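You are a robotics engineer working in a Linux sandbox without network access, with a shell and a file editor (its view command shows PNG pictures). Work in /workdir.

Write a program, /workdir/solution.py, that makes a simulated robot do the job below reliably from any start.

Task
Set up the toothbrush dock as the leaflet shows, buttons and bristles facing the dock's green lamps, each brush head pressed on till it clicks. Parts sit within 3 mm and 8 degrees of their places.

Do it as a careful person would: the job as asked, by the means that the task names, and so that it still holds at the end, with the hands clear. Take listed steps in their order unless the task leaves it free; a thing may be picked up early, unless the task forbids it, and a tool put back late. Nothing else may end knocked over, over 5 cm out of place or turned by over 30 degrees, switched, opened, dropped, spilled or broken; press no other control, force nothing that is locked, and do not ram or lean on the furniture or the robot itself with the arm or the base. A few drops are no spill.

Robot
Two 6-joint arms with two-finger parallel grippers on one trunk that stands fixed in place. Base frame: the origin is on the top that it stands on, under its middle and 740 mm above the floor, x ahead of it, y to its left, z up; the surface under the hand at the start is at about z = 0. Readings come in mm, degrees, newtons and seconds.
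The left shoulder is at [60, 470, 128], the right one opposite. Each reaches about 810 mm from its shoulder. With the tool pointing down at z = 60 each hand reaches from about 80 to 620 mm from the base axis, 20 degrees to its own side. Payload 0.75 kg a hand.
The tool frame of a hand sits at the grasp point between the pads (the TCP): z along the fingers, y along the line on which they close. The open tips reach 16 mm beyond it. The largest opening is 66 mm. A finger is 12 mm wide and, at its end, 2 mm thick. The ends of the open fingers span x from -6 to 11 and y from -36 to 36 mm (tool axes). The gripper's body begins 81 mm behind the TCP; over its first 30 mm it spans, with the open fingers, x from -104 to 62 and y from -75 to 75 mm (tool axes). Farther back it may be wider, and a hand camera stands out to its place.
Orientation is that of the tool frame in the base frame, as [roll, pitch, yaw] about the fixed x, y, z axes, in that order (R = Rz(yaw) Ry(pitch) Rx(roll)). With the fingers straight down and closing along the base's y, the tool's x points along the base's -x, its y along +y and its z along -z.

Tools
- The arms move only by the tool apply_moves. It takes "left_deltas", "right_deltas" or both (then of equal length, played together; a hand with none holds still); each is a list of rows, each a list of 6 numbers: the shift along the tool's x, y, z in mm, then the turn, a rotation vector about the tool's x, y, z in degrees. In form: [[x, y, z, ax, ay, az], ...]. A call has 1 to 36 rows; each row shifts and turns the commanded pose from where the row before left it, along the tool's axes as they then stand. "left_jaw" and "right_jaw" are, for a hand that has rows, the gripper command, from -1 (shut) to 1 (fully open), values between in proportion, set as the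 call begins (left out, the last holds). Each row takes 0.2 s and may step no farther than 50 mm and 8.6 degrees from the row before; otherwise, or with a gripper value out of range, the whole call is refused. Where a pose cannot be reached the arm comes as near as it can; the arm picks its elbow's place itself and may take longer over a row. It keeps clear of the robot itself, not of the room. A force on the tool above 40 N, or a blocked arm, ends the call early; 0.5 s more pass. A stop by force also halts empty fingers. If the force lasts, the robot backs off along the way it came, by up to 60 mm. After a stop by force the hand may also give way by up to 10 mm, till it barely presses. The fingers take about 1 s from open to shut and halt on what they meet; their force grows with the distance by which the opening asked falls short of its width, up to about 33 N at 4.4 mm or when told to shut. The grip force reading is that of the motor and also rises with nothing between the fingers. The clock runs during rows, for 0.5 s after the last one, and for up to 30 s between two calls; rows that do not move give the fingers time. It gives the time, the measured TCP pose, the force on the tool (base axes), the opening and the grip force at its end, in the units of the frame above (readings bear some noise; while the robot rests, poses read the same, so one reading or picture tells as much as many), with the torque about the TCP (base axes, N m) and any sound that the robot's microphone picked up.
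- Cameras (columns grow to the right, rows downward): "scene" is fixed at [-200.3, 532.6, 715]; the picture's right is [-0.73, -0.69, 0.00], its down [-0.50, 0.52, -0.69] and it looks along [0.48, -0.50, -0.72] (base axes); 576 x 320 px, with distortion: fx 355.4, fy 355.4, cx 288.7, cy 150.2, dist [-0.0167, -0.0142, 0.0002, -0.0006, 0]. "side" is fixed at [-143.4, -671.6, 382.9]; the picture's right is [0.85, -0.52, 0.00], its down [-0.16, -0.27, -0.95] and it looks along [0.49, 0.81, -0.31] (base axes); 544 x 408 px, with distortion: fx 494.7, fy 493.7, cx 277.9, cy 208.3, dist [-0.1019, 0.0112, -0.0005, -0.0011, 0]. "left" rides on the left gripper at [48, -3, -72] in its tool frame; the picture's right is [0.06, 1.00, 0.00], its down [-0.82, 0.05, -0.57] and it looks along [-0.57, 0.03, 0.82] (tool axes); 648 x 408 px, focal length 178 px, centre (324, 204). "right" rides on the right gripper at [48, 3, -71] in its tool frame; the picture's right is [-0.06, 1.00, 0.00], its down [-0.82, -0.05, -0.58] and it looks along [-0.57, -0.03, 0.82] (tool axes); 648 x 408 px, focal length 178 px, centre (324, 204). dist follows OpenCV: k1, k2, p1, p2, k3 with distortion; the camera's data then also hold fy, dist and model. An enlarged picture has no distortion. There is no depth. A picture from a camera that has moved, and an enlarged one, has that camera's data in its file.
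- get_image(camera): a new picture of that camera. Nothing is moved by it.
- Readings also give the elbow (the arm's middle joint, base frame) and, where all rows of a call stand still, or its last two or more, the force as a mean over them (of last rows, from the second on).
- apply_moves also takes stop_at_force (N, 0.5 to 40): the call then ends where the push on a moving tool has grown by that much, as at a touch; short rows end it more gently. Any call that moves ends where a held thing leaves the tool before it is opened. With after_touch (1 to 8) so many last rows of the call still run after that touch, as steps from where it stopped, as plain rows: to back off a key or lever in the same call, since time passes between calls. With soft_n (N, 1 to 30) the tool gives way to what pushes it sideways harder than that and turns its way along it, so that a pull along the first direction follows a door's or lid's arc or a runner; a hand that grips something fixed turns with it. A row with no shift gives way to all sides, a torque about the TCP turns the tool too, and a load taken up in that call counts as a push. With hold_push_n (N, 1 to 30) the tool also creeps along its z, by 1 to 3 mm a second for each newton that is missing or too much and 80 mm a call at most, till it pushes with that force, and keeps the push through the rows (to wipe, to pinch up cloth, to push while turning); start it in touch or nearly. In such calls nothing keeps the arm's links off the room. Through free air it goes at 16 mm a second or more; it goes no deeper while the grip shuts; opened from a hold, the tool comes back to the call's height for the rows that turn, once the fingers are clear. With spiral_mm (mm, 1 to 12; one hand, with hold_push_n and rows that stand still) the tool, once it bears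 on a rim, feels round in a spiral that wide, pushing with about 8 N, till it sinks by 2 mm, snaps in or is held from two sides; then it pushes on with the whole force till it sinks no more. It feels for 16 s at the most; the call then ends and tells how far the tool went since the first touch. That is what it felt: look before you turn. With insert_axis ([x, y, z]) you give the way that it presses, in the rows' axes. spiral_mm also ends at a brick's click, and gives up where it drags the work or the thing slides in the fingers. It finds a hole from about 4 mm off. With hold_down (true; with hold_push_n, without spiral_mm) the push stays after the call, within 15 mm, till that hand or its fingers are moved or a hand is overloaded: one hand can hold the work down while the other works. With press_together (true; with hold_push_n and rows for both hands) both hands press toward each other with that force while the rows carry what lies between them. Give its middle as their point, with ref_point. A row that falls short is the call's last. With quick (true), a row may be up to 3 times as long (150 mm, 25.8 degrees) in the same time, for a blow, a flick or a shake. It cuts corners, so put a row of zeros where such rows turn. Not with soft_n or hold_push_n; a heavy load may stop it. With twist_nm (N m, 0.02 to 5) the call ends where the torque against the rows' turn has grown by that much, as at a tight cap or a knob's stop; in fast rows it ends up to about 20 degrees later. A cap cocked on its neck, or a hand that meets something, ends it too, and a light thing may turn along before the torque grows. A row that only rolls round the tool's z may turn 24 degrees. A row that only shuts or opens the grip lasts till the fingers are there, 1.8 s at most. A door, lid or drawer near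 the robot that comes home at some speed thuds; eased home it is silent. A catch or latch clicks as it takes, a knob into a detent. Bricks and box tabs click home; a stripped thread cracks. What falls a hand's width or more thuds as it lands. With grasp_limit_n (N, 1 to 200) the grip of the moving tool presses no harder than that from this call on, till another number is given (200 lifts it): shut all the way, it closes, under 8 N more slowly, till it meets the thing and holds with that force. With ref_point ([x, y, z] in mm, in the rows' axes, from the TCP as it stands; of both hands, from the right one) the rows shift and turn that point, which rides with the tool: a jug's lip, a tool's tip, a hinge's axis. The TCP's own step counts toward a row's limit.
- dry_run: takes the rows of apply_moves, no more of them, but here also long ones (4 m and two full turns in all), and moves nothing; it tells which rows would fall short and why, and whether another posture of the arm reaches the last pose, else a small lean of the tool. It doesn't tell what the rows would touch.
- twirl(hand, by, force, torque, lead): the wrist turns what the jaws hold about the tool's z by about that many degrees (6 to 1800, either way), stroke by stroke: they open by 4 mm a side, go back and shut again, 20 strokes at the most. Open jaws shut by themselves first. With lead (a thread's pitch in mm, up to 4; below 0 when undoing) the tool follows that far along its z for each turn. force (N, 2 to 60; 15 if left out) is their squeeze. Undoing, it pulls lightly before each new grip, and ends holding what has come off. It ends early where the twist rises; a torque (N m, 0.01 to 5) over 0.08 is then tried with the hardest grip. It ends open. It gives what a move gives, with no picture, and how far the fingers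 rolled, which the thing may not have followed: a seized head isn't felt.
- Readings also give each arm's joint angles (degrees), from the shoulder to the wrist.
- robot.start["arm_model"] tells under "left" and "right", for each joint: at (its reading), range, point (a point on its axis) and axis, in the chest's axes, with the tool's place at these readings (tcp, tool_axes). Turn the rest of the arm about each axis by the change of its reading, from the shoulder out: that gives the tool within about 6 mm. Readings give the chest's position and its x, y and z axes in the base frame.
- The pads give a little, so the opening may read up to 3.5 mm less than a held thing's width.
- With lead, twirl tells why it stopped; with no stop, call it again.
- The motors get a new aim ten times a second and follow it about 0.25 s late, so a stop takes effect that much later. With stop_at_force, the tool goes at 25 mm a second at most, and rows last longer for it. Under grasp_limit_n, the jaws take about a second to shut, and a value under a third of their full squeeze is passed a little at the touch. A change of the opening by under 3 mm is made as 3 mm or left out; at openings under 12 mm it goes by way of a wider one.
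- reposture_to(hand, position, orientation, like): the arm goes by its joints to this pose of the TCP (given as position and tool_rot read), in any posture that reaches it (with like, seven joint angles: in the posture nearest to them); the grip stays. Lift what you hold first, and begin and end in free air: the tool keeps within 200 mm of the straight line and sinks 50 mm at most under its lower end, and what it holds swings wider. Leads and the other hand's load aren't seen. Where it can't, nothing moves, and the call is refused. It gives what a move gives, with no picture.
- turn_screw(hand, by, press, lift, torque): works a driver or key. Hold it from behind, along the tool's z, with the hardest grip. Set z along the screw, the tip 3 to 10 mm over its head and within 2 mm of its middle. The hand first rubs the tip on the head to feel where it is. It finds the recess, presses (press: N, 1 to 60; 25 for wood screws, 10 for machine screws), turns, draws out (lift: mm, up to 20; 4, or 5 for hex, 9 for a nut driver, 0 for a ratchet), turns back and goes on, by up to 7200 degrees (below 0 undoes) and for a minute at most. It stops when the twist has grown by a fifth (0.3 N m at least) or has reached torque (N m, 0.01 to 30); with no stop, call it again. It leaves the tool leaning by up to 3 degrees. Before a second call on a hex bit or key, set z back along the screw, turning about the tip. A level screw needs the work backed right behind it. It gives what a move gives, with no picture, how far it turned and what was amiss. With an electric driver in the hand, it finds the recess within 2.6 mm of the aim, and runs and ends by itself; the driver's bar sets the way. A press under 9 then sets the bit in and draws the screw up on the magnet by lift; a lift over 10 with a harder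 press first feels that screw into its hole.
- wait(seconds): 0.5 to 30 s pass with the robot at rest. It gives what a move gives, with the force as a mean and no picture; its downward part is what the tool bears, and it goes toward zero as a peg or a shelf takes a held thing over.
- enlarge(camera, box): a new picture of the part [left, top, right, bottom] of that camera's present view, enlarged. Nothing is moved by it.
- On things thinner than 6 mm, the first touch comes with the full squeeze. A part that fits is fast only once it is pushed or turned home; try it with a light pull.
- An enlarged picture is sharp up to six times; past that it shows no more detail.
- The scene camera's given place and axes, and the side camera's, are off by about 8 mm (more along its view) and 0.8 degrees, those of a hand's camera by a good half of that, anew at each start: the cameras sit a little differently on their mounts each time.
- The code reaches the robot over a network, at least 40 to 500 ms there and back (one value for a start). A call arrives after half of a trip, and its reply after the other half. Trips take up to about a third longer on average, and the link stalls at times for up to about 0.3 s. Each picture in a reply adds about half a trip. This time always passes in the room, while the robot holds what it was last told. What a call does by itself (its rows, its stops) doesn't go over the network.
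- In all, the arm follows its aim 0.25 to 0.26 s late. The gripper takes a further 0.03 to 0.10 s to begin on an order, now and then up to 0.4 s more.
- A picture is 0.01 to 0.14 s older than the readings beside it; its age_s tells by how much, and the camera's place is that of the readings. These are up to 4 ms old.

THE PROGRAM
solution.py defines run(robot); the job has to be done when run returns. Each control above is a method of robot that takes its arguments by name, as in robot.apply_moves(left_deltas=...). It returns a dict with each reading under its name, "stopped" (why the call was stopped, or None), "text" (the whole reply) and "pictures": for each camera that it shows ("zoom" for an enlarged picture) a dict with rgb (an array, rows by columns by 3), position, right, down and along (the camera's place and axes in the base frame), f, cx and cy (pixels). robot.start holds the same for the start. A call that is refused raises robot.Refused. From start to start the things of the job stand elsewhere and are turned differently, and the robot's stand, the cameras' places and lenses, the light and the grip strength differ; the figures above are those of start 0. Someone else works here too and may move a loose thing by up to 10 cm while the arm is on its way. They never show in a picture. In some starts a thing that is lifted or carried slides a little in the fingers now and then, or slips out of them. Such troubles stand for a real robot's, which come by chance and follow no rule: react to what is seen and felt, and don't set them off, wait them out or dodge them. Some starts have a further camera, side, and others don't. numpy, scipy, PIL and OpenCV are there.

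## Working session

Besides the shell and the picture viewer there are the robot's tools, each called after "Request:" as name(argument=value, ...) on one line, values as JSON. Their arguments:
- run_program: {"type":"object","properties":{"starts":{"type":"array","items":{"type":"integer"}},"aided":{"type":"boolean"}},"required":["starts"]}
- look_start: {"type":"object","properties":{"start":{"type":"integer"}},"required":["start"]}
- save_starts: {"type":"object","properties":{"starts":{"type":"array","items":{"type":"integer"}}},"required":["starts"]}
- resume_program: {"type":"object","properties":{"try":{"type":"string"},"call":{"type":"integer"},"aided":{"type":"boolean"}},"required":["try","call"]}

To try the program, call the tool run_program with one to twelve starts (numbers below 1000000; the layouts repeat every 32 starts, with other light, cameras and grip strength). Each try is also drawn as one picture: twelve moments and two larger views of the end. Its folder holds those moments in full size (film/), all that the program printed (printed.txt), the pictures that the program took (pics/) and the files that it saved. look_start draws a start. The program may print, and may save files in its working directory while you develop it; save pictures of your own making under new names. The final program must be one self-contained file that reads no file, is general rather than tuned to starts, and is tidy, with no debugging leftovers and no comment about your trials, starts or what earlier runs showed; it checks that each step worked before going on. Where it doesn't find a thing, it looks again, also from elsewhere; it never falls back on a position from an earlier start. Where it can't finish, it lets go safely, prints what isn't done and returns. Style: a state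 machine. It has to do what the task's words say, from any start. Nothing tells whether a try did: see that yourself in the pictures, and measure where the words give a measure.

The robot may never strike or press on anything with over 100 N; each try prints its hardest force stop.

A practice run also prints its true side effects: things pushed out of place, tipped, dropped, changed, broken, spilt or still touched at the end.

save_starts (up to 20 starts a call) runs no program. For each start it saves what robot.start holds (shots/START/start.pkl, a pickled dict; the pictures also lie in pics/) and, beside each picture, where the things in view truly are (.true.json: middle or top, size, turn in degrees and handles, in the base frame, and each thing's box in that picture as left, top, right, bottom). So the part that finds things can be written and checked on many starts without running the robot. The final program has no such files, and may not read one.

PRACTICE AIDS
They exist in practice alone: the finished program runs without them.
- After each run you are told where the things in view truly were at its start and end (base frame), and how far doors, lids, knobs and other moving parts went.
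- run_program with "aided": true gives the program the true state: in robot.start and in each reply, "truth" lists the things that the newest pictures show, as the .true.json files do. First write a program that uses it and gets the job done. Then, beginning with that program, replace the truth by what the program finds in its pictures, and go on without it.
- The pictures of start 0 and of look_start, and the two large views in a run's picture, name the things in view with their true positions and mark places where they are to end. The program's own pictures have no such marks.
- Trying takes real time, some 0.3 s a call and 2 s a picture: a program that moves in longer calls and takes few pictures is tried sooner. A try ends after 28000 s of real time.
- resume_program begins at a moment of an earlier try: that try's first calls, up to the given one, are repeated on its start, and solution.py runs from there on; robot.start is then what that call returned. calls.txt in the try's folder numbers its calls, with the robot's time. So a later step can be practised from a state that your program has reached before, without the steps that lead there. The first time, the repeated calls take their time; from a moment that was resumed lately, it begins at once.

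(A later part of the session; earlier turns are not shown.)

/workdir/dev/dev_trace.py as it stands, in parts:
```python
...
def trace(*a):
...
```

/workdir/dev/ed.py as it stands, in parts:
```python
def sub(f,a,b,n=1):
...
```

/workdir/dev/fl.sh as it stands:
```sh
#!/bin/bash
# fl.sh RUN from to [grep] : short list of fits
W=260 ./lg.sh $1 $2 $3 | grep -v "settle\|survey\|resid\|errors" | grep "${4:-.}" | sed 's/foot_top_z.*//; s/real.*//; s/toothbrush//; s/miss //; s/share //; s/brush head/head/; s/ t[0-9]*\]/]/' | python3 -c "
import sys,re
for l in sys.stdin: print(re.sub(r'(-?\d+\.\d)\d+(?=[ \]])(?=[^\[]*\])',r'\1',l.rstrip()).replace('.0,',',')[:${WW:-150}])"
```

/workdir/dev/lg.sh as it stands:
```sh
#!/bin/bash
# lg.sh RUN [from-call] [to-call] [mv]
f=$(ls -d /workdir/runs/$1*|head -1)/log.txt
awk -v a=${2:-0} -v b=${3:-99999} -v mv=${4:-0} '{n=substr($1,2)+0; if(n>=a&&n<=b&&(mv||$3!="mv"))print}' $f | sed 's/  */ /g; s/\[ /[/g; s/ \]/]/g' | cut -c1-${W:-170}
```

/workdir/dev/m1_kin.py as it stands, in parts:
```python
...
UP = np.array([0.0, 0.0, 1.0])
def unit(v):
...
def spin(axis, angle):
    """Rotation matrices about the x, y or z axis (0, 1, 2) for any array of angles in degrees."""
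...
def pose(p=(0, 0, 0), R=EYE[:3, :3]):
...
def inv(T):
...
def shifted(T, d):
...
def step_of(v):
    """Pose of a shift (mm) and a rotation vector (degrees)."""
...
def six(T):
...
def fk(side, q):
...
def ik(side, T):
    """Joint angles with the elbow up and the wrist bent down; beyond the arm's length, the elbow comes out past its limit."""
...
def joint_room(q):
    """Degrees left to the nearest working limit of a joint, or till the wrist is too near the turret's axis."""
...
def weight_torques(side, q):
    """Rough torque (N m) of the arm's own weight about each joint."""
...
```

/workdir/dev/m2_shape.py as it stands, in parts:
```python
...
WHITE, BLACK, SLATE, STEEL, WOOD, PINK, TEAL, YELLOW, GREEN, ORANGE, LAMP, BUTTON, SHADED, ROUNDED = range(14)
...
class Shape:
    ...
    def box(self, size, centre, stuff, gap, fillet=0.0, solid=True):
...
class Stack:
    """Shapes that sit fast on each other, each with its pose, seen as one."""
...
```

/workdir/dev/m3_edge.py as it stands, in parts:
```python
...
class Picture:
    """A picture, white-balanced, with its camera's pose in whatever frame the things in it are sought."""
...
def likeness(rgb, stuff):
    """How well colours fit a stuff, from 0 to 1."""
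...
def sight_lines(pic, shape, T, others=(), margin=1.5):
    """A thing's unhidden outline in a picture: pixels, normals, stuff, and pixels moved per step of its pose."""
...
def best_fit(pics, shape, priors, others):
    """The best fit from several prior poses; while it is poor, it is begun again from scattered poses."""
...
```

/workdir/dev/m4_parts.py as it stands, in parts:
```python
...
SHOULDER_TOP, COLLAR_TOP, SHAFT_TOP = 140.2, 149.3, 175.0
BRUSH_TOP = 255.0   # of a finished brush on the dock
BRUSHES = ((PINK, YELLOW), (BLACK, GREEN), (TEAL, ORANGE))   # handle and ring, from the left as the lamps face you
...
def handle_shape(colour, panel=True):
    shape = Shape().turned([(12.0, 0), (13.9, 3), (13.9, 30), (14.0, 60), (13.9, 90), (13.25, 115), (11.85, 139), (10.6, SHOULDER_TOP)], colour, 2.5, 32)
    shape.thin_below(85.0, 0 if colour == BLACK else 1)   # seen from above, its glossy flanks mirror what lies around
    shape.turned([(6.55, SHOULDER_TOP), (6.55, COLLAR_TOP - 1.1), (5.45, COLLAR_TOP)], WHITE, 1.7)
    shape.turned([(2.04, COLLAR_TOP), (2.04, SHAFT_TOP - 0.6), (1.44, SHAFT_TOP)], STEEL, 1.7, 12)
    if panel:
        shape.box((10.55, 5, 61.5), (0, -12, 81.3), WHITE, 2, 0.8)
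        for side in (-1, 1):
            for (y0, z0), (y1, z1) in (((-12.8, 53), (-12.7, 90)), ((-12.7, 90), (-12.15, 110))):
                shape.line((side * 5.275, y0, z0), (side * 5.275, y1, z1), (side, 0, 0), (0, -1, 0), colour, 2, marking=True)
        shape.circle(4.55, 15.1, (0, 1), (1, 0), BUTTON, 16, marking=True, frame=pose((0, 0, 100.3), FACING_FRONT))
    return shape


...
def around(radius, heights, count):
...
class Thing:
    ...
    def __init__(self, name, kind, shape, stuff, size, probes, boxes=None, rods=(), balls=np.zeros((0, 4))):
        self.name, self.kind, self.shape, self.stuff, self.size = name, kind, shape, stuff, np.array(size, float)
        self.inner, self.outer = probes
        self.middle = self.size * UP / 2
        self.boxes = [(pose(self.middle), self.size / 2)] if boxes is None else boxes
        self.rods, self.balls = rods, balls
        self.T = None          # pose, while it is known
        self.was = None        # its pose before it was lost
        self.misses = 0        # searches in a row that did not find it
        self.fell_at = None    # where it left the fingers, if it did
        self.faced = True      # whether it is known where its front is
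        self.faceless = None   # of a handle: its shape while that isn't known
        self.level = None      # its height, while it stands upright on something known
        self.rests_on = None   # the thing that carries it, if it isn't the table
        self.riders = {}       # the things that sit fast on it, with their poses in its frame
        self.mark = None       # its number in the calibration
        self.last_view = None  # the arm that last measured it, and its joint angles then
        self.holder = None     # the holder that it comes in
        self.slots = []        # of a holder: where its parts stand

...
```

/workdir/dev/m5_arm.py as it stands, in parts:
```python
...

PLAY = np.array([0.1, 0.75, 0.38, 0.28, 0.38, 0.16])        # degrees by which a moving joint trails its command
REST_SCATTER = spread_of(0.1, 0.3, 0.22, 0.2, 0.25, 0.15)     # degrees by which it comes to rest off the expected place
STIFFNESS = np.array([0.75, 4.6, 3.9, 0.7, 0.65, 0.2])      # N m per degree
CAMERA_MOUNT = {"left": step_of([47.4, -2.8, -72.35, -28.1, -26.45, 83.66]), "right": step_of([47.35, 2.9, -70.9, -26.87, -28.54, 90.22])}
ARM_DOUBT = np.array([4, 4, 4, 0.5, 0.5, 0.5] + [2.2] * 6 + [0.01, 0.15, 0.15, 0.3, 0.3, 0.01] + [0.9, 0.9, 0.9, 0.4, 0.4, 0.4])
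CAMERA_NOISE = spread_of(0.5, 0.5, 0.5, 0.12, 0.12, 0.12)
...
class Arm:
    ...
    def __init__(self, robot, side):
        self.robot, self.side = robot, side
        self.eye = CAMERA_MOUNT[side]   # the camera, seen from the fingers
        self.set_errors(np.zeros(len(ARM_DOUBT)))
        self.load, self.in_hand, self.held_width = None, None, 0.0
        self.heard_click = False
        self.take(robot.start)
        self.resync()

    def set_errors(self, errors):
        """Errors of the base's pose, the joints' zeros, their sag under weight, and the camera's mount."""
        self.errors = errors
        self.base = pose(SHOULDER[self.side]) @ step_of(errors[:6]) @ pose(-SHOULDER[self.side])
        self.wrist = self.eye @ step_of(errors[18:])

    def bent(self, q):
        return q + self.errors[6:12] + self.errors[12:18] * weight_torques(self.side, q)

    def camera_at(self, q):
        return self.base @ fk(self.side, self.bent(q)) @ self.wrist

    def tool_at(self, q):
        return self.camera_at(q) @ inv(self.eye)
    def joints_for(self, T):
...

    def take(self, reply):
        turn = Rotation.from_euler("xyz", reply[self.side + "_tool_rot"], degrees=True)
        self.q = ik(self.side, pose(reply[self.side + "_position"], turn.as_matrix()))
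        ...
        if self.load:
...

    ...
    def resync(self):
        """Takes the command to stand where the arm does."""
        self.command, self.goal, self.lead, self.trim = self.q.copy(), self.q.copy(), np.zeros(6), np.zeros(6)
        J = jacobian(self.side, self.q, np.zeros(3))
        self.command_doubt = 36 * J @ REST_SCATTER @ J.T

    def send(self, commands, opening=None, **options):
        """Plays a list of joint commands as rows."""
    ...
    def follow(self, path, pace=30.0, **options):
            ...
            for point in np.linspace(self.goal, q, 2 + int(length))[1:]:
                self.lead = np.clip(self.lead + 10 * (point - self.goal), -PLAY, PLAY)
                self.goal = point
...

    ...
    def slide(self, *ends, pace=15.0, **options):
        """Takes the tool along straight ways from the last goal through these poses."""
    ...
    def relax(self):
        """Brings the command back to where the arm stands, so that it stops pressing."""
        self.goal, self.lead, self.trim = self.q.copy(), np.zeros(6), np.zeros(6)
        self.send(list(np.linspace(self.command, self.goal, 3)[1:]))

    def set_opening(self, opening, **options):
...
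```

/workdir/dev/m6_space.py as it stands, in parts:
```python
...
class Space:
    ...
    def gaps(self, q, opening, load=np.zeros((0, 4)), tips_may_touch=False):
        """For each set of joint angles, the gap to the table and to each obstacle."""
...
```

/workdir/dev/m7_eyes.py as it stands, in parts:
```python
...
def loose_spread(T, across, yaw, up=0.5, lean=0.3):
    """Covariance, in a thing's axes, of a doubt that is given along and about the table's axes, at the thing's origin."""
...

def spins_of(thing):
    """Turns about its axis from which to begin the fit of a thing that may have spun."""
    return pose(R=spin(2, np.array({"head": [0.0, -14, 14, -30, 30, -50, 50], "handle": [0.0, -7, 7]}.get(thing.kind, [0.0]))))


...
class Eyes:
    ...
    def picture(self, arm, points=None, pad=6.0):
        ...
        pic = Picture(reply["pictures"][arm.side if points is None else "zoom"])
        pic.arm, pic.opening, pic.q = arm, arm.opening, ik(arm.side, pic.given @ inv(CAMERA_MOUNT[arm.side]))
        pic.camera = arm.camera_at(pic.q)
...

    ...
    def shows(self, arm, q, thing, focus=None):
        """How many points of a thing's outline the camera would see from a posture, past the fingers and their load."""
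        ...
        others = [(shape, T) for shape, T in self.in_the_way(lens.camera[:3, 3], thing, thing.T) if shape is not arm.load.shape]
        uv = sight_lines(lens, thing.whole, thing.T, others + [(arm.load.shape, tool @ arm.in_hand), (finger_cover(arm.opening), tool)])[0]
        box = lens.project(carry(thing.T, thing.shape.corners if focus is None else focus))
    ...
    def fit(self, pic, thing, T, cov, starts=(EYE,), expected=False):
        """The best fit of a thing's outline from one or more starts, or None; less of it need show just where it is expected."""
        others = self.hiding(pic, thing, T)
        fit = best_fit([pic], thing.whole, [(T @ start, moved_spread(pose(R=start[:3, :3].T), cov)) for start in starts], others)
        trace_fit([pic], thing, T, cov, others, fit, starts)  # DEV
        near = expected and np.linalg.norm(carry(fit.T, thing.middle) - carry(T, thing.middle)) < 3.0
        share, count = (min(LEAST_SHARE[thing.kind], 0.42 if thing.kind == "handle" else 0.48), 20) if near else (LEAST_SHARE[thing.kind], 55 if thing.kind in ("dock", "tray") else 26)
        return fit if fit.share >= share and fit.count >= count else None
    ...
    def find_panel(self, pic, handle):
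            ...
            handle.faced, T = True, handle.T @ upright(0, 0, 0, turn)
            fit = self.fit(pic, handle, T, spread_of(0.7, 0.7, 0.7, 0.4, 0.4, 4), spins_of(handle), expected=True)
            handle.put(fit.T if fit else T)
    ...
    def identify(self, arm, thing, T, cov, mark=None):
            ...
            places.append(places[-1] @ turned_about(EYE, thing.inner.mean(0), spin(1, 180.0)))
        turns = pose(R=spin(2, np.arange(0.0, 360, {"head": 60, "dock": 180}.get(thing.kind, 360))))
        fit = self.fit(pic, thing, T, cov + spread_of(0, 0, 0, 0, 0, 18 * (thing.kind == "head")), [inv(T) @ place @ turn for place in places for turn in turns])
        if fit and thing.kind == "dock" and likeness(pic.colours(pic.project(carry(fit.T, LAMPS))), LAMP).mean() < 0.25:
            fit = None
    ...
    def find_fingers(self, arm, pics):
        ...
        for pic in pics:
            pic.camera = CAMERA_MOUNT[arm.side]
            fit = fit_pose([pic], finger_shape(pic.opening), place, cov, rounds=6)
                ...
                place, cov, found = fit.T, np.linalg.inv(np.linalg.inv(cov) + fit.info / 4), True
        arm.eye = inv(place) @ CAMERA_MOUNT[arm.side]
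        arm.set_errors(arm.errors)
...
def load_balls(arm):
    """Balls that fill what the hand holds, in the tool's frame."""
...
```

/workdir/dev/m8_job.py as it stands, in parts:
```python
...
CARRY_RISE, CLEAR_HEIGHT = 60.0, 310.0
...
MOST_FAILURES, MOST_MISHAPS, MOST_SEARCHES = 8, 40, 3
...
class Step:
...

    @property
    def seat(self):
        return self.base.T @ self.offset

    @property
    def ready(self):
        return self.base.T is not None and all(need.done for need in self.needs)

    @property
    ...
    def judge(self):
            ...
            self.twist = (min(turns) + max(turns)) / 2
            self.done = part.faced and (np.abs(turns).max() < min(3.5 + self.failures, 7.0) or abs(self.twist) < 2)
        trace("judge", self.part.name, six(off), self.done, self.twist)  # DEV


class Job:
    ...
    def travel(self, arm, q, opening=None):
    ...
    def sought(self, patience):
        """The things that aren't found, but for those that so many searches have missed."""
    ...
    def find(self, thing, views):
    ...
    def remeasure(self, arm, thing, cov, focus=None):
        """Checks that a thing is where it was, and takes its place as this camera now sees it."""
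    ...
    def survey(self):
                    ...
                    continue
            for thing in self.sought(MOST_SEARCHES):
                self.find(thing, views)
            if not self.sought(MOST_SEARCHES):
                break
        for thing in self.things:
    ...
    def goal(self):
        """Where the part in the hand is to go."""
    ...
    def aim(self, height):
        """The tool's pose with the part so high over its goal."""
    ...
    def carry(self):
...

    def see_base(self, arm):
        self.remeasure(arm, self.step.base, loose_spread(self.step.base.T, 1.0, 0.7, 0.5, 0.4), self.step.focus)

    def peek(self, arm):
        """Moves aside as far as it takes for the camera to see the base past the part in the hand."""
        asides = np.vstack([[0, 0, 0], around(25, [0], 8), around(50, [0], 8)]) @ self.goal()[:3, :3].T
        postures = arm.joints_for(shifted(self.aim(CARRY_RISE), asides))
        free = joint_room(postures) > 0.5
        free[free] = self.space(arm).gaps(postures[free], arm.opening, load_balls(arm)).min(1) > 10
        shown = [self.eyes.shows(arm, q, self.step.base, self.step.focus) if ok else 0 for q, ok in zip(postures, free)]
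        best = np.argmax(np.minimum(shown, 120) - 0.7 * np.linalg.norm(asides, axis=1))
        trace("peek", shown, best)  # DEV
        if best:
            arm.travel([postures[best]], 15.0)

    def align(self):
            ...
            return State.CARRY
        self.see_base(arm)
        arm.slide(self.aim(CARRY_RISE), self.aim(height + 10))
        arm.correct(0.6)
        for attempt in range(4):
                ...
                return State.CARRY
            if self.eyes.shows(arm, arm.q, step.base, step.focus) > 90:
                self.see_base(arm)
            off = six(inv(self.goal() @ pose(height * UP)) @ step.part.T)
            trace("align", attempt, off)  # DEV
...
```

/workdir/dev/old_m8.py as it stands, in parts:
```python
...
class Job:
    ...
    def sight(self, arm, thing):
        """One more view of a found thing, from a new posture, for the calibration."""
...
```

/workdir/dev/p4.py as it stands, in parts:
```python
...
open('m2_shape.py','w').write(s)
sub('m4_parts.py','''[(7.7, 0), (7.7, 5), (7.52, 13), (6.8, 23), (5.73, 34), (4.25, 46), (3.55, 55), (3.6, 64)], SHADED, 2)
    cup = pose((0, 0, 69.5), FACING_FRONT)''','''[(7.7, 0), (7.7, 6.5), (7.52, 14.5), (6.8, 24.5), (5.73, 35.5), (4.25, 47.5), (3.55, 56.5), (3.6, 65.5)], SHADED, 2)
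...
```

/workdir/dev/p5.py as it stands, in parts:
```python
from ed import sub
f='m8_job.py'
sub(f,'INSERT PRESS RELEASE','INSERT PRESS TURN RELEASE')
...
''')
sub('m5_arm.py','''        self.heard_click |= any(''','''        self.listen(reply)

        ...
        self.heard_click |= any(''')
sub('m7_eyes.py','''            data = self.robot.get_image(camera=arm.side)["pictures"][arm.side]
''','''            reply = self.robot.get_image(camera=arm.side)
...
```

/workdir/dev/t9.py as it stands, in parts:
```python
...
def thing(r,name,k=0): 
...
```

```bash
cd /workdir/dev; sed -i 's/grep -v "settle\\|survey/grep -v "TEXT head pan\\|settle\\|survey/' fl.sh; WW=150 ./fl.sh 030_start16 813 870 | grep -v "peek\|press" | cut -c1-150; WW=150 ./fl.sh 030_start16 380 413 "teal"
```

```text
[813] fit 346 head 3 r 0.99 n 104 0.27 sur 1.4 f 1011 moved [1.8 0.5 -0.7 0.0 -0.3 -0.7] true [306, -4, 38.0] -1 tilt=0
[813] STATE CHOOSE head 3
[813] PLAN head 3 left cost 5.6 lean 20 q [-54. 41. 69. -21. 72. -83.] spot None
[813] STATE PICK head 3
[816] fit 347 head 3 l 1.00 n 57 0.32 sur 1.4 f 1071 moved [0.5 -2.4 1.0 -0.2 -0.2 -0.0] true [306, -4, 38.0] -1 tilt=0
[821] fit 348 head 3 l 0.97 n 63 0.33 sur 1.1 f 843 moved [-0.6 -0.2 0.7 -0.1 -0.3 -0.3] true [306, -4, 38.0] -1 tilt=0
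[821] grasp off [-0.9 -0.1 -1.2 -0.0 -0.0 -0.4]
[822] grip 14.0 15.0
[824] fit 349 head 3 l 0.97 n 58 0.35 sur 0.4 f 744 moved [0.2 0.0 -0.2 -0.1 0.0 -0.0] true [306, -2, 89.0] -1 tilt=1
[824] fit 350 head 3 l 0.98 n 58 0.34 sur 0.1 f 744 moved [0.2 0.0 -0.3 -0.1 0.0 -0.0] true [306, -2, 89.0] -1 tilt=1
[824] STATE CARRY head 3
[825] STATE ALIGN head 3
[827] fit 351 head 3 l 1.00 n 59 0.35 sur 0.1 f 746 moved [0. -0.0 -0.0 0.0 0.0 -0.0] true [500, 139, 266.0] 91 tilt=1
[827] fit 352 head 3 l 1.00 n 59 0.35 sur 0.0 f 746 moved [-0. 0. -0.0 0.0 0.0 -0.0] true [500, 139, 266.0] 91 tilt=1
[828] fit 353 teal handle l 0.74 n 186 0.68 sur 1.0 f 836 moved [0.5 -0.7 -0.3 -0.3 -0.3 -0.0] true [496, 115, 116.0] 75 tilt=0
[828] panel teal handle True 0.0 -180.0 0.0 False
[833] fit 354 head 3 l 1.00 n 59 0.32 sur 0.2 f 746 moved [-0. 0.0 0.0 0.1 0.0 -0.0] true [497, 114, 244.0] 90 tilt=0
[833] fit 355 head 3 l 0.98 n 58 0.32 sur 0.1 f 746 moved [-0.0 0.0 0.0 0.1 0.0 -0.0] true [497, 114, 244.0] 90 tilt=0
[834] fit 356 teal handle l 0.76 n 47 0.25 sur 0.8 f 777 moved [0.0 0.5 -0. -0.1 -0.3 0.1] true [496, 115, 116.0] 75 tilt=0
[834] panel teal handle True 0.0 -180.0 0.0 False
[834] align 0 [-0.1 -0.1 -1.2 0.1 0.1 -0.0]
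[834] STATE INSERT head 3
[835] lower 22.2 22.56 [4.4 -2.9 2.2]
[836] lower 19.2 18.4 [3.6 -2.7 0.8]
[836] STATE PRESS head 3
[840] fit 357 head 3 l 0.98 n 57 0.30 sur 0.2 f 746 moved [-0.0 -0.0 0. -0.0 0.0 0.1] true [496, 116, 231.0] 91 tilt=0
[840] fit 358 head 3 l 0.98 n 57 0.30 sur 0.1 f 746 moved [-0.0 -0.1 -0. -0.0 0.0 0.2] true [496, 116, 231.0] 91 tilt=0
[846] fit 359 head 3 l 1.00 n 56 0.30 sur 0.2 f 745 moved [-0.0 0.0 -0.0 0.0 0.0 0.1] true [497, 116, 223.0] 91 tilt=0
[846] fit 360 head 3 l 1.00 n 56 0.30 sur 0.1 f 745 moved [-0.0 0.0 -0.0 0.0 0.0 0.1] true [497, 116, 223.0] 91 tilt=0
[847] STATE RELEASE head 3
[850] STATE CHECK head 3
[851] fit 361 head 3 l 0.81 n 44 0.31 sur 0.7 f 1071 moved [0.5 -0.7 0.4 0.4 -0.0 0.7] true [498, 115, 215.0] 91 tilt=1
[851] fit 362 head 3 l 0.80 n 44 0.30 sur 2.2 f 1071 moved [0.5 -0.6 0.5 0.5 -0.0 0.4] true [498, 115, 215.0] 91 tilt=1
[852] fit 363 teal handle l 0.75 n 62 0.43 sur 1.0 f 982 moved [0.4 -0.7 -0.0 -0.0 -0.4 -0.3] true [495, 115, 116.0] 75 tilt=0
[852] panel teal handle True 0.0 -180.0 0.0 False
[852] judge head 3 [0.1 0.3 0.4 0.3 0. 1.2] True 0.0
[852] STATE CHOOSE head 3
[852] STATE VERIFY
[854] fit 364 drip tray l 0.98 n 167 0.29 sur 1.0 f 838 moved [-0.2 -2.1 0.3 0.1 -0.0 0.0] true [497, 54, 32.0] -89 tilt=0
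[855] fit 365 dock l 1.00 n 104 0.10 sur 0.6 f 751 moved [-0.9 -0.6 0.1 -0.0 0.0 -0.] true [501, 55, 21.0] 91 tilt=0
[855] judge drip tray [-0.6 -0.6 0.1 0.1 -0.1 0.0] True 0.0
[857] fit 366 black handle l 0.83 n 123 0.58 sur 1.7 f 1071 moved [-0.5 2.3 -0.6 -0.1 0.8 0.3] true [496, 55, 116.0] 89 tilt=0
[857] panel black handle True 0.0 -180.0 0.0 False
[858] fit 367 head 1 l 0.93 n 102 0.32 sur 0.9 f 1071 moved [1.1 0.2 -0.1 0.2 0.0 -0.6] true [498, 55, 215.0] 90 tilt=0
[858] judge head 1 [1.1 0.2 0.5 0.4 -0.7 -1.7] True 0.0
[859] fit 368 dock l 1.00 n 193 0.15 sur 0.8 f 782 moved [0.6 1.8 0.1 -0.0 0.0 0.0] true [501, 55, 21.0] 91 tilt=0
[859] judge black handle [-2.4 -1.2 -0.8 -0.0 0.7 1.] True 0.15
[862] fit 369 pink handle r 0.89 n 195 0.45 sur 2.6 f 973 moved [-0.9 -0.1 0.2 -0.3 0.0 -6.1] true [497, -4, 116.0] 83 tilt=0
[862] panel pink handle True 0.0 -21.0 0.0 False
[863] fit 370 dock r 1.00 n 203 0.19 sur 0.7 f 559 moved [-0.7 -1.3 0.3 -0.0 0.0 0.0] true [501, 55, 21.0] 91 tilt=0
[863] judge pink handle [0.0 -0.5 -0.0 -0.3 0.0 -6.0] False -6.08
[866] fit 371 teal handle l 0.83 n 201 0.67 sur 2.8 f 923 moved [0.5 1.3 -0.0 -0.1 -0.2 -6.7] true [495, 115, 116.0] 75 tilt=0
[866] panel teal handle True 0.0 27.0 0.0 False
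[867] fit 372 head 3 l 0.79 n 85 0.54 sur 1.3 f 800 moved [0.5 0.2 -0.1 0.1 0.1 3.4] true [498, 115, 215.0] 91 tilt=1
[867] fit 373 head 3 l 0.78 n 83 0.44 sur 1.2 f 800 moved [0.2 0.2 -0.3 0.2 0.0 6.9] true [498, 115, 215.0] 91 tilt=1
[867] judge head 3 [0.5 0.2 -0.1 0.3 0.4 4.7] True 0.0
[868] fit 374 dock l 1.00 n 192 0.18 sur 1.0 f 558 moved [1.4 0.8 -0.4 0. -0.2 0.0] true [501, 55, 21.0] 91 tilt=0
[868] judge teal handle [0.7 -0.2 0.1 -0.2 0.0 -7.9] False -5.56
[868] STATE CHOOSE
[868] PLAN pink handle right cost 13.7 lean 35 q [52. 38. 56. -19. 58. -147.] spot None
[868] STATE PICK pink handle
[381] fit 146 teal handle l 0.93 n 119 0.44 sur 0.2 f 726 moved [-0.0 0.3 0.0 0.1 0.0 0.0] true [495, 115, 139.0] 81 tilt=1
[381] fit 147 teal handle l 0.93 n 119 0.39 sur 1.0 f 726 moved [-0.0 0.2 0.0 0.1 0.0 11.0] true [495, 115, 139.0] 81 tilt=1
[385] fit 149 teal handle l 0.95 n 121 0.46 sur 0.4 f 727 moved [-0.0 -0.1 -0.0 -0.0 0.0 0.4] true [497, 115, 136.0] 81 tilt=1
[385] fit 150 teal handle l 0.95 n 121 0.42 sur 0.3 f 727 moved [-0.0 -0.0 0.0 -0.0 0.0 1.2] true [497, 115, 136.0] 81 tilt=1
[391] fit 152 teal handle l 0.93 n 120 0.42 sur 6.4 f 725 moved [-1.0 -0.0 -6.2 0.1 0.5 0.5] true [497, 116, 128.0] 82 tilt=1
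[391] fit 153 teal handle l 0.94 n 130 0.37 sur 1.8 f 725 moved [-0.8 1.4 -6.9 0.7 0.4 6.9] true [497, 116, 128.0] 82 tilt=1
[391] STATE CARRY teal handle
[392] STATE ALIGN teal handle
[393] fit 154 teal handle l 0.93 n 127 0.35 sur 1.8 f 759 moved [-0.0 0.1 -1.8 0.0 -0. 0.1] true [494, 117, 161.0] 76 tilt=1
[393] fit 155 teal handle l 0.94 n 129 0.37 sur 0.5 f 759 moved [-0.0 0.0 -1.9 0.0 0.0 -7.1] true [494, 117, 161.0] 76 tilt=1
[400] fit 157 teal handle l 0.95 n 125 0.46 sur 0.4 f 770 moved [-0.3 -0.6 -0.1 -0.3 0.1 0.2] true [497, 115, 135.0] 76 tilt=1
[400] fit 158 teal handle l 0.94 n 123 0.43 sur 0.8 f 770 moved [-0.3 -0.6 -0.1 -0.3 0.1 -4.1] true [497, 115, 135.0] 76 tilt=1
[403] fit 160 teal handle l 0.92 n 122 0.45 sur 0.4 f 768 moved [-0.0 0.0 -0.1 0.0 0.0 0.4] true [497, 115, 136.0] 75 tilt=1
[403] fit 161 teal handle l 0.94 n 119 0.43 sur 0.7 f 768 moved [-0.0 0.0 -0.0 0. 0.0 -4.3] true [497, 115, 136.0] 75 tilt=1
[404] STATE INSERT teal handle
[408] STATE RELEASE teal handle
[411] STATE CHECK teal handle
[412] fit 163 teal handle l 0.95 n 142 0.45 sur 0.9 f 1071 moved [1.3 -0.5 -0.4 0.3 -0.2 -1.1] true [496, 116, 116.0] 75 tilt=0
[412] panel teal handle True 0.0 -180.0 0.0 False
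[413] judge teal handle [1.0 0.0 -0.7 0.2 -0.2 -0.7] True -0.78
[413] STATE CHOOSE teal handle
```

```bash
cd /workdir/dev; python3 vf.py 030_start16 146 147 153 >/dev/null; sed -n 36,184p m3_edge.py
```

```text
    def holds(self, uv, border=2):
        return ((uv > border) & (uv < self.size - 1 - border)).all(-1)

    def colours(self, uv):
        uv = np.asarray(uv, np.float32)
        return cv2.remap(self.rgb, uv[..., 0], uv[..., 1], cv2.INTER_LINEAR, borderMode=cv2.BORDER_REPLICATE)


def saturation(rgb):
    return np.ptp(rgb, axis=-1) / (rgb.max(-1) + 12)


def vividness(rgb):
    """Saturation that stays high where a bright colour is washed out by glare."""
    return np.ptp(rgb, axis=-1) / np.minimum(rgb.max(-1) + 12, 165)


def hue_match(rgb, stuff):
    r, g, b = np.moveaxis(rgb, -1, 0)
    middle, width, _ = HUES[stuff]
    return ramp(np.abs(wrap(np.degrees(np.arctan2(np.sqrt(3) * (g - b), 2 * r - g - b)) - middle)), width + 8, width)


def likeness(rgb, stuff):
    """How well colours fit a stuff, from 0 to 1."""
    top, sat = rgb.max(-1), saturation(rgb)
    if stuff not in HUES:
        warm = (rgb[..., 0] - rgb[..., 2]) / (top + 12)
        if stuff in (WHITE, ROUNDED):
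            return ramp(sat, 0.36, 0.2) * ramp(top, 50, 90)
        if stuff == SHADED:
            return ramp(sat, 0.36, 0.2) * ramp(top, 15, 35)
        if stuff == BLACK:
            return ramp(warm, 0.3, 0.14) * ramp(top, 150, 100) * ramp(sat, 0.45, 0.3)
        if stuff == STEEL:
            return ramp(sat, 0.6, 0.4)
        return ramp(warm, 0.16, 0.04) * ramp(sat, 0.42, 0.3)
    weakest = HUES[stuff][2]
    return hue_match(rgb, stuff) * ramp(vividness(rgb), weakest - 0.12, weakest)


def find_edges(pic, uv, normal, stuff, reach, keep=3):
    """The best few edges along each normal: their offsets in pixels and their merits."""
    offsets = np.arange(-reach - 5, reach + 6)
    along = np.column_stack([-normal[:, 1], normal[:, 0]])
    grid = uv[:, None] + offsets[None, :, None] * normal[:, None]
    profile = np.mean([pic.colours(grid + k * along[:, None]) for k in (-2, -1, 0, 1, 2)], 0)
    slope = gaussian_filter1d(profile, 1.0, axis=1, order=1)
    inside = (np.roll(profile, 2, 1) + np.roll(profile, 3, 1)) / 2
    outside = (np.roll(profile, -2, 1) + np.roll(profile, -3, 1)) / 2
    strength = np.linalg.norm(slope, axis=2)
    shading = 0.7 * np.roll(strength, 3, 1) * (stuff == ROUNDED)[:, None]   # the soft slope of a rounded edge is no outline
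    merit = 1 - np.exp(-np.maximum(strength - shading - 1.0, 0) / (3 + 0.04 * np.minimum(inside.max(2), outside.max(2))))
    for kind in np.unique(stuff):
        rows = stuff == kind
        a, b = inside[rows], outside[rows]
        fits = likeness(a, kind)
        if kind in (WHITE, ROUNDED):
            fits *= np.maximum(ramp(a.min(2) - b.min(2), 0, 0.12 * a.min(2) + 8), ramp(saturation(b) - saturation(a), 0.05, 0.2))
        elif kind == SHADED:
            contrast = np.log((a.mean(2) + 10) / (b.mean(2) + 10))
            fits *= np.maximum(np.maximum(ramp(contrast, 0, 0.15), 0.7 * ramp(-contrast, 0.1, 0.5)), ramp(saturation(b) - saturation(a), 0.05, 0.2))
        elif kind in (BLACK, BUTTON):
            fits = np.maximum(fits * ramp(b.max(2) - a.max(2), -4, 10), ramp(b.max(2) / (a.max(2) + 5), 1.35, 1.8) * ramp(a.max(2), 125, 95))
        elif kind == SLATE:
            fits *= 1 - 0.8 * likeness(b, kind) * ramp(np.abs(a.max(2) - b.max(2)), 70, 35)
        elif kind != STEEL:
            paler = ramp(vividness(a) - vividness(b), 0.02, 0.16)
            fits = hue_match(a, kind) * ramp(vividness(a) / HUES[kind][2], 0.5, 0.8) * np.maximum(paler, 1 - 0.8 * hue_match(b, kind))
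        merit[rows] *= fits
    before, after = np.roll(strength, 1, 1), np.roll(strength, -1, 1)
    merit *= (strength >= before) & (strength > after) & (np.abs(offsets) <= reach) & pic.holds(grid, 3)
    best = np.argsort(-merit, 1)[:, :keep]
    fine = offsets + np.clip(0.5 * (before - after) / np.minimum(before - 2 * strength + after, -1e-6), -0.5, 0.5)
    return np.take_along_axis(fine, best, 1), np.take_along_axis(merit, best, 1)


def sight_lines(pic, shape, T, others=(), margin=1.5):
    """A thing's unhidden outline in a picture: pixels, normals, stuff, and pixels moved per step of its pose."""
    M = inv(pic.camera) @ T
    points, normals, stuff = shape.outline(inv(M)[:3, 3])
    c = carry(M, points)
    uv = pic.centre + pic.f * c[:, :2] / np.maximum(c[:, 2:], 1.0)
    ok = (c[:, 2] > 12) & pic.holds(uv, 4)
    for other, place in others:
        if ok.any():
            back = inv(place)
            ok[ok] = ~other.blocks(carry(back, pic.camera[:3, 3]), carry(back @ T, points[ok]), margin)
    points, normals, stuff, c, uv = points[ok], normals[ok], stuff[ok], c[ok], uv[ok]
    flat = (normals @ M[:3, :3].T)[:, :2]
    scale = pic.f / (c[:, 2] * np.linalg.norm(flat, axis=1))
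    return uv, unit(flat), stuff, np.hstack([normals, np.radians(np.cross(points, normals))]) * scale[:, None]


class Fit:
    """A pose found in pictures, the information that the edges gave about it, and the share of outline found."""

    def __init__(self, T, info, share=0.0, count=0, miss=9.0, surprise=0.0):
        self.T, self.info, self.count, self.miss, self.surprise = T, info, count, miss, surprise
        self.share = share if surprise < MOST_SURPRISE else 0.0
        self.merit = self.share - 0.15 * miss - 0.004 * surprise ** 2


def fit_pose(pics, shape, T, cov, others=(), start=None, rounds=5, margin=1.5):
    """Fits a shape's outline to the edges in pictures, given a prior pose and its covariance in the shape's axes."""
    prior, weight = T, np.linalg.inv(cov)
    T, spread = (T, cov) if start is None else (start, cov / 5)
    fit = Fit(T, np.zeros((6, 6)))
    for turn in range(rounds):
        rows, found, merits = [], [], []
        for pic in pics:
            uv, normal, stuff, J = sight_lines(pic, shape, T, others, margin)
            if len(uv):
                doubt = np.sqrt(np.einsum("ij,jk,ik->i", J, spread, J))
                offsets, merit = find_edges(pic, uv, normal, stuff, int(np.clip(2.5 * np.percentile(doubt, 85) + 3, 4, 70)))
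                rows.append(J), found.append(offsets), merits.append(merit)
        if sum(map(len, rows)) < 8:
            return fit
        J, found, merits = np.vstack(rows), np.vstack(found), np.vstack(merits)
        doubt = np.sqrt(np.einsum("ij,jk,ik->i", J, spread, J))
        away, step = six(inv(prior) @ T), np.zeros(6)
        for shrink in (1.5, 1.0, 0.7, 0.5, 0.35, 0.25, 0.17, 0.12):
            width = np.maximum(doubt * shrink, 0.7)[:, None]
            miss = found - (J @ step)[:, None]
            vote = merits * np.exp(-0.5 * (miss / width) ** 2)
            vote /= vote.sum(1, keepdims=True) + 0.08
            vote /= width ** 2 + EDGE_BIAS ** 2
            info = (J * vote.sum(1, keepdims=True)).T @ J
            step = np.linalg.solve(info + weight, J.T @ (vote * found).sum(1) - weight @ away)
        T = T @ step_of(step)
        slack = np.hypot(1, SHAPE_ERROR * np.linalg.norm(J[:, :3], axis=1))
        miss = np.where(merits > 0.15, np.abs(found - (J @ step)[:, None]), 99).min(1) / slack
        good, away = miss < 1.5, six(inv(prior) @ T)
        fit = Fit(T, info, good.mean(), good.sum(), np.sqrt(np.mean(miss[good] ** 2)) if good.any() else 9.0, np.sqrt(away @ weight @ away))
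        spread = spread * 0.12
        if turn >= 1 and np.percentile(doubt, 85) < 6 and np.abs(J @ step).max() < 1.0:
            break
    return fit


def best_fit(pics, shape, priors, others):
    """The best fit from several prior poses; while it is poor, it is begun again from scattered poses."""
    fit, (T, cov) = max(((fit_pose(pics, shape, *prior, others), prior) for prior in priors), key=lambda pair: pair[0].merit)
    steps = np.random.default_rng(0).multivariate_normal(np.zeros(6), cov, 4)
    for step in np.vstack([steps, -steps]):
        if fit.share > 0.88:
            break
        fit = max(fit, fit_pose(pics, shape, T, cov, others, T @ step_of(step)), key=lambda fit: fit.merit)
    return fit
```

View /tmp/a.png

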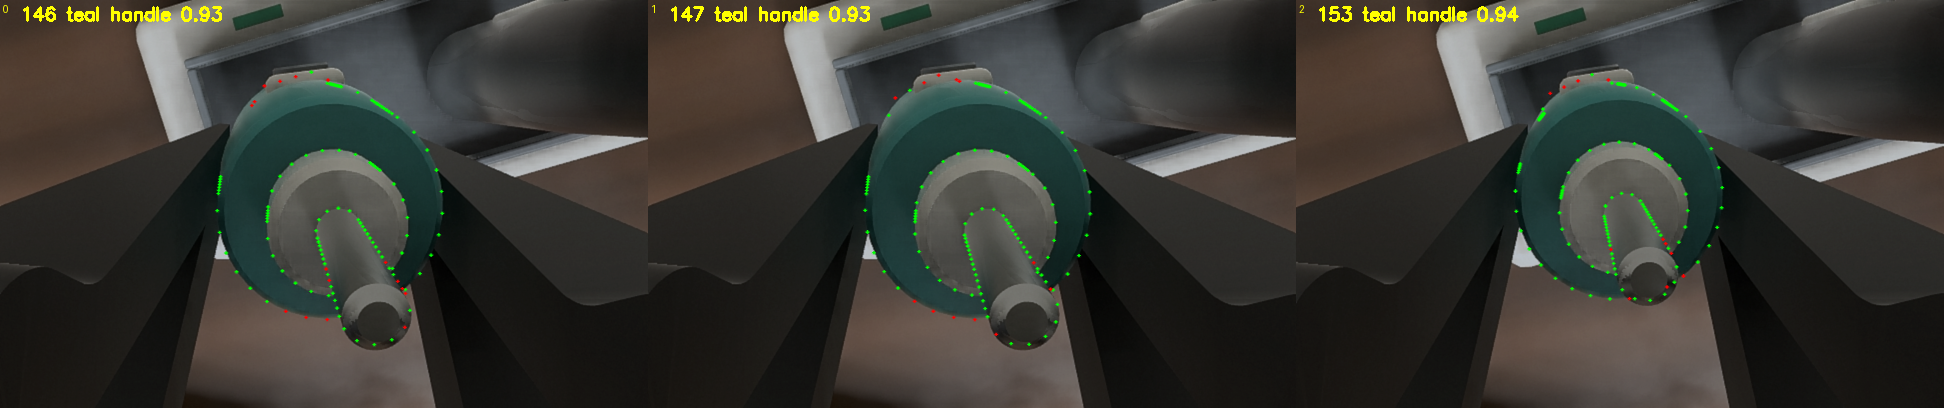

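```bash
cd /workdir/dev; WW=150 ./fl.sh 030_start16 60 380 "teal" | grep -v "STATE"
```

```text
[68] fit 15 teal handle l 0.83 n 125 0.36 sur 0.9 f 538 moved [1.0 -0.1 -2.3 0.3 -0.2 -0.0] true [360, 160, 93.0] -110 tilt=0
[360] fit 134 teal handle l 0.88 n 129 0.36 sur 0.9 f 936 moved [-0.4 -0.9 -0.7 0.1 0.0 0.0] true [358, 162, 93.0] -110 tilt=0
[360] panel teal handle False 0.95 9.0 0.95 True
[360] fit 135 teal handle l 0.90 n 206 0.39 sur 0.5 f 936 moved [0.0 -0.2 -0.0 -0.1 -0.0 -0.6] true [358, 162, 93.0] -110 tilt=0
[360] PLAN teal handle left cost 6.1 lean 20 q [-43. 32. 65. -5. 103. -10.] spot None
[362] fit 136 teal handle l 0.88 n 164 0.33 sur 1.3 f 1071 moved [0.2 -1.4 -0.8 0.2 -0.3 -0.8] true [358, 162, 93.0] -110 tilt=0
[362] panel teal handle True 0.0 -180.0 0.0 False
[365] fit 137 teal handle l 0.97 n 131 0.27 sur 0.8 f 809 moved [-0.1 -0.3 -0.0 0.2 -0.3 0.4] true [358, 162, 93.0] -110 tilt=0
[365] panel teal handle True 0.0 -180.0 0.0 False
[367] fit 138 teal handle l 0.93 n 134 0.24 sur 1.0 f 810 moved [0.0 -0.3 -0.5 0.2 -0.3 0.3] true [358, 162, 93.0] -110 tilt=0
[367] panel teal handle True 0.0 -180.0 0.0 False
[370] fit 139 teal handle l 0.93 n 124 0.24 sur 0.6 f 746 moved [0.6 0.1 0.0 -0.1 -0.3 -0.3] true [357, 161, 150.0] -110 tilt=1
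[370] fit 140 teal handle l 0.97 n 125 0.28 sur 0.2 f 746 moved [0.6 0.1 0.0 -0.1 -0.3 -0.7] true [357, 161, 150.0] -110 tilt=1
[372] fit 141 teal handle l 0.93 n 111 0.43 sur 0.6 f 738 moved [-0.2 1.2 -0.1 0.4 0.1 0.1] true [496, 114, 166.0] 90 tilt=1
[372] fit 142 teal handle l 0.97 n 124 0.38 sur 0.4 f 738 moved [-0.3 1.6 -0.1 0.6 0.1 8.6] true [496, 114, 166.0] 90 tilt=1
[374] fit 143 teal handle l 0.95 n 121 0.42 sur 0.2 f 726 moved [0.0 0.0 -0.0 0.0 -0. 0.2] true [496, 113, 163.0] 82 tilt=1
[374] fit 144 teal handle l 0.94 n 120 0.37 sur 0.1 f 726 moved [-0.0 0.3 -0.0 0.1 0.0 7.2] true [496, 113, 163.0] 82 tilt=1
```

```bash
cd /workdir/dev; mkdir -p bak5; cp m*.py bak5/; grep -n "\.whole\|CAMERA_MOUNT\|\.lead\b" *.py | grep -v "^t[0-9]\|^e[0-9]\|^p[0-9]\|^old\|^bak" | cut -c1-170; cat > /tmp/x.py <<'E'
from ed import sub
# play and sag
sub('m5_arm.py','''PLAY = np.array([0.1, 0.75, 0.38, 0.28, 0.38, 0.16])        # degrees by which a moving joint trails its command
''','''PLAY = np.array([0.1, 0.2, 0.38, 0.18, 0.24, 0.12])         # degrees by which a moving joint trails its command
PLAY_PER_LOAD = np.array([0, 0.075, 0, 0, 0, 0])            # and so many more for each N m that it bears
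SAG = np.array([0, 0.12, 0.055, 0.8, 0.25, 0])              # degrees by which it gives way for each N m
''')
sub('m5_arm.py','''CAMERA_MOUNT = {"left": step_of([47.4, -2.8, -72.35, -28.1, -26.45, 83.66]), "right": step_of([47.35, 2.9, -70.9, -26.87, -28.54, 90.22])}
''','')
sub('m5_arm.py','''        self.eye = CAMERA_MOUNT[side]   # the camera, seen from the fingers
        self.set_errors(np.zeros(len(ARM_DOUBT)))
        self.load, self.in_hand, self.held_width = None, None, 0.0
        self.heard_click = False
        self.take(robot.start)
        self.resync()
''','''        self.load, self.in_hand, self.held_width = None, None, 0.0
        self.heard_click, self.mount_readings = False, []
        self.take(robot.start)
        self.resync()
        self.posture_in(Picture(robot.start["pictures"][side]))
        self.eye = self.mount   # the camera, seen from the fingers
        self.set_errors(np.zeros(len(ARM_DOUBT)))

    @property
    def mount(self):
        """Where the readings put the camera on the hand."""
        return step_of(np.median(self.mount_readings, 0))

    def posture_in(self, pic):
        """The joint angles at which a picture was taken."""
        self.mount_readings.append(six(inv(fk(self.side, self.q)) @ pic.given))
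        return ik(self.side, pic.given @ inv(self.mount))
''')
sub('m5_arm.py','''    def take(self, reply):
''','''    @property
    def lead(self):
        """By how much the command has to be ahead of the goal, for the joints' play and their sag."""
        torques = weight_torques(self.side, self.goal)
        return self.leaning * (PLAY + PLAY_PER_LOAD * np.abs(torques)) - SAG * torques

    def take(self, reply):
''')
sub('m5_arm.py','''        self.command, self.goal, self.lead, self.trim = self.q.copy(), self.q.copy(), np.zeros(6), np.zeros(6)
''','''        self.command, self.goal, self.leaning, self.trim = self.q.copy(), self.q.copy(), np.zeros(6), np.zeros(6)
''')
sub('m5_arm.py','self.lead = np.clip(self.lead + 10 * (point - self.goal), -PLAY, PLAY)','self.leaning = np.clip(self.leaning + 20 * (point - self.goal), -1, 1)')
sub('m5_arm.py','''        self.goal, self.lead, self.trim = self.q.copy(), np.zeros(6), np.zeros(6)
        self.send(list(np.linspace(self.command, self.goal, 3)[1:]))
''','''        self.goal, self.leaning, self.trim = self.q.copy(), np.zeros(6), np.zeros(6)
        self.send(list(np.linspace(self.command, self.goal + self.lead, 3)[1:]))
''')
sub('m7_eyes.py','ik(arm.side, pic.given @ inv(CAMERA_MOUNT[arm.side]))','arm.posture_in(pic)')
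sub('m7_eyes.py','pic.camera = CAMERA_MOUNT[arm.side]','pic.camera = arm.mount')
sub('m7_eyes.py','arm.eye = inv(place) @ CAMERA_MOUNT[arm.side]','arm.eye = inv(place) @ arm.mount')
# handle's panel
sub('m4_parts.py','''    @property
    def whole(self):
        return Stack([(piece.shape if piece.faced else piece.faceless, offset) for piece, offset in self.pieces])
''','''    def whole(self, T, camera):
        """The shape of the thing at a pose, with its riders; a handle's panel counts only if it faces the camera."""
        front = self.faced and unit(carry(inv(T), camera[:3, 3]) - PANEL_MIDDLE)[1] < -0.1
        return Stack([(piece.shape if front or piece.faceless is None else piece.faceless, offset) for piece, offset in self.pieces])
''')
sub('m4_parts.py','''BRUSH_TOP = 255.0''','''PANEL_MIDDLE = np.array([0, -12, 81.3])
BRUSH_TOP = 255.0''')
sub('m4_parts.py','shape.box((10.55, 5, 61.5), (0, -12, 81.3), WHITE','shape.box((10.55, 5, 61.5), PANEL_MIDDLE, WHITE')
sub('m4_parts.py',"# of a handle: its shape while that isn't known","# of a handle: its shape without the panel")
sub('m7_eyes.py','sight_lines(lens, thing.whole, thing.T,','sight_lines(lens, thing.whole(thing.T, lens.camera), thing.T,')
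sub('m7_eyes.py','best_fit([pic], thing.whole, [','best_fit([pic], thing.whole(T, pic.camera), [')
sub('m7_eyes.py','''def spins_of(thing):
    """Turns about its axis from which to begin the fit of a thing that may have spun."""
    return pose(R=spin(2, np.array({"head": [0.0, -14, 14, -30, 30, -50, 50], "handle": [0.0, -7, 7]}.get(thing.kind, [0.0]))))
''','''def spins(*angles):
    return pose(R=spin(2, np.array(angles, float)))


def spins_of(thing):
    """Turns about its axis from which to begin the fit of a thing that may have spun."""
    return spins(0, -14, 14, -30, 30, -50, 50) if thing.kind == "head" else spins(0)
''')
sub('m7_eyes.py','0.4, 0.4, 4), spins_of(handle), expected=True)','0.4, 0.4, 4), spins(0, -7, 7), expected=True)')
# dock seen again
sub('m7_eyes.py','''        turns = pose(R=spin(2, np.arange(0.0, 360, {"head": 60, "dock": 180}.get(thing.kind, 360))))
''','''        new_dock = thing.kind == "dock" and T is not thing.was
        turns = spins(*range(0, 360, 60 if thing.kind == "head" else 180 if new_dock else 360))
''')
sub('m7_eyes.py','if fit and thing.kind == "dock" and likeness(','if fit and new_dock and likeness(')
sub('m7_eyes.py','''        near = expected and np.linalg.norm(carry(fit.T, thing.middle) - carry(T, thing.middle)) < 3.0
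''','''        near = expected and np.linalg.norm(carry(fit.T, thing.middle) - carry(T, thing.middle)) < (6.0 if fit.share > 0.9 else 3.0)
''')
sub('m8_job.py','''            for thing in self.sought(MOST_SEARCHES):
                self.find(thing, views)
''','''            for thing in self.sought(MOST_SEARCHES):
                if thing.rests_on in (None, thing.holder) or thing.rests_on.T is not None:
                    self.find(thing, views)
''')
sub('m8_job.py','''            self.done = part.faced and (np.abs(turns).max() < min(3.5 + self.failures, 7.0) or abs(self.twist) < 2)
''','''            self.done = part.faced and (np.abs(turns).max() < min(3.5 + self.failures, 7.0) or abs(self.twist) < 2)
            for beneath in self.needs:
                beneath.done |= beneath.part.T is not None and beneath.on_base
''')
sub('m8_job.py','''    def see_base(self, arm):
        self.remeasure(arm, self.step.base, loose_spread(self.step.base.T, 1.0, 0.7, 0.5, 0.4), self.step.focus)

    def peek(self, arm):
        """Moves aside as far as it takes for the camera to see the base past the part in the hand."""
        asides = np.vstack([[0, 0, 0], around(25, [0], 8), around(50, [0], 8)]) @ self.goal()[:3, :3].T
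        postures = arm.joints_for(shifted(self.aim(CARRY_RISE), asides))
        free = joint_room(postures) > 0.5
        free[free] = self.space(arm).gaps(postures[free], arm.opening, load_balls(arm)).min(1) > 10
        shown = [self.eyes.shows(arm, q, self.step.base, self.step.focus) if ok else 0 for q, ok in zip(postures, free)]
        best = np.argmax(np.minimum(shown, 120) - 0.7 * np.linalg.norm(asides, axis=1))
        trace("peek", shown, best)  # DEV
        if best:
            arm.travel([postures[best]], 15.0)
''','''    def see_base(self, arm, least):
        """Measures the base, if at least so many points of its outline are in sight."""
        base, focus = self.step.base, self.step.focus
        if self.eyes.shows(arm, arm.q, base, focus) >= least:
            self.remeasure(arm, base, loose_spread(base.T, 1.0, 0.7, 0.5, 0.4), focus)

    def peek(self, arm):
        """Moves aside, and tips the hand, as far as it takes for the camera to see the base past the part in the hand."""
        space, hover, views = self.space(arm), self.aim(CARRY_RISE), []
        asides = np.vstack([[0, 0, 0], around(25, [0], 8), around(50, [0], 8)]) @ self.goal()[:3, :3].T
        for tip, spread in ((0, 1), (14, 1), (0, 2), (28, 1)):
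            postures = arm.joints_for(shifted(hover @ step_of((0, 0, 0, 0, tip, 0)), spread * asides + tip * UP))
            for q, aside in zip(postures, spread * np.linalg.norm(asides, axis=1)):
                if joint_room(q) > 0.5 and space.gaps(q[None], arm.opening, load_balls(arm)).min() > 10:
                    shown = self.eyes.shows(arm, q, self.step.base, self.step.focus)
                    views.append((min(shown, 120) - 0.6 * aside - tip - 100 * (shown < 45), aside + tip, q))
            if any(worth > 10 for worth, _, _ in views):
                break
        worth, way, q = max(views, key=lambda view: view[0], default=(0, 0, None))
        trace("peek", worth, way)  # DEV
        if way:
            self.travel(arm, q)
''')
sub('m8_job.py','''        self.see_base(arm)
        arm.slide(self.aim(CARRY_RISE), self.aim(height + 10))
''','''        self.see_base(arm, 35)
        arm.slide(self.aim(CARRY_RISE), self.aim(height + 10))
''')
sub('m8_job.py','''            if self.eyes.shows(arm, arm.q, step.base, step.focus) > 90:
                self.see_base(arm)
''','''            self.see_base(arm, 90)
''')
E
PYTHONPATH=. python3 /tmp/x.py; grep -n "whole\|lead\|CAMERA_MOUNT" dev_trace.py vf.py rf.py t16.py t15.py
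```

```text
m5_arm.py:8:CAMERA_MOUNT = {"left": step_of([47.4, -2.8, -72.35, -28.1, -26.45, 83.66]), "right": step_of([47.35, 2.9, -70.9, -26.87, -28.54, 90.22])}
m5_arm.py:24:        self.eye = CAMERA_MOUNT[side]   # the camera, seen from the fingers
m5_arm.py:78:        self.command, self.goal, self.lead, self.trim = self.q.copy(), self.q.copy(), np.zeros(6), np.zeros(6)
m5_arm.py:101:                self.goal = self.command - self.lead - self.trim
m5_arm.py:112:                self.lead = np.clip(self.lead + 10 * (point - self.goal), -PLAY, PLAY)
m5_arm.py:114:                commands.append(point + self.lead + self.trim)
m5_arm.py:165:        self.send(list(np.linspace(self.command, self.goal + self.lead + self.trim + ahead, 4)[[1, 2, 3, 3]]))
m5_arm.py:169:        self.goal, self.lead, self.trim = self.q.copy(), np.zeros(6), np.zeros(6)
m7_eyes.py:213:        pic.arm, pic.opening, pic.q = arm, arm.opening, ik(arm.side, pic.given @ inv(CAMERA_MOUNT[arm.side]))
m7_eyes.py:245:        uv = sight_lines(lens, thing.whole, thing.T, others + [(arm.load.shape, tool @ arm.in_hand), (finger_cover(arm.opening), tool)])[0]
m7_eyes.py:252:        fit = best_fit([pic], thing.whole, [(T @ start, moved_spread(pose(R=start[:3, :3].T), cov)) for start in starts], others)
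m7_eyes.py:328:            pic.camera = CAMERA_MOUNT[arm.side]
m7_eyes.py:333:        arm.eye = inv(place) @ CAMERA_MOUNT[arm.side]
x3.py:18:        try: arm.send(list(np.linspace(arm.command, arm.joints_for(self.aim(self.height())) + arm.lead + push, 4)[[1, 2, 3, 3]]))
x5.py:15:                print(arm.side, arm.side + '_position' in r, six(inv(CAMERA_MOUNT[arm.side]) @ inv(T) @ p.given).round(2), six(inv(fk(arm.side, q0)) @ T).round(2
```

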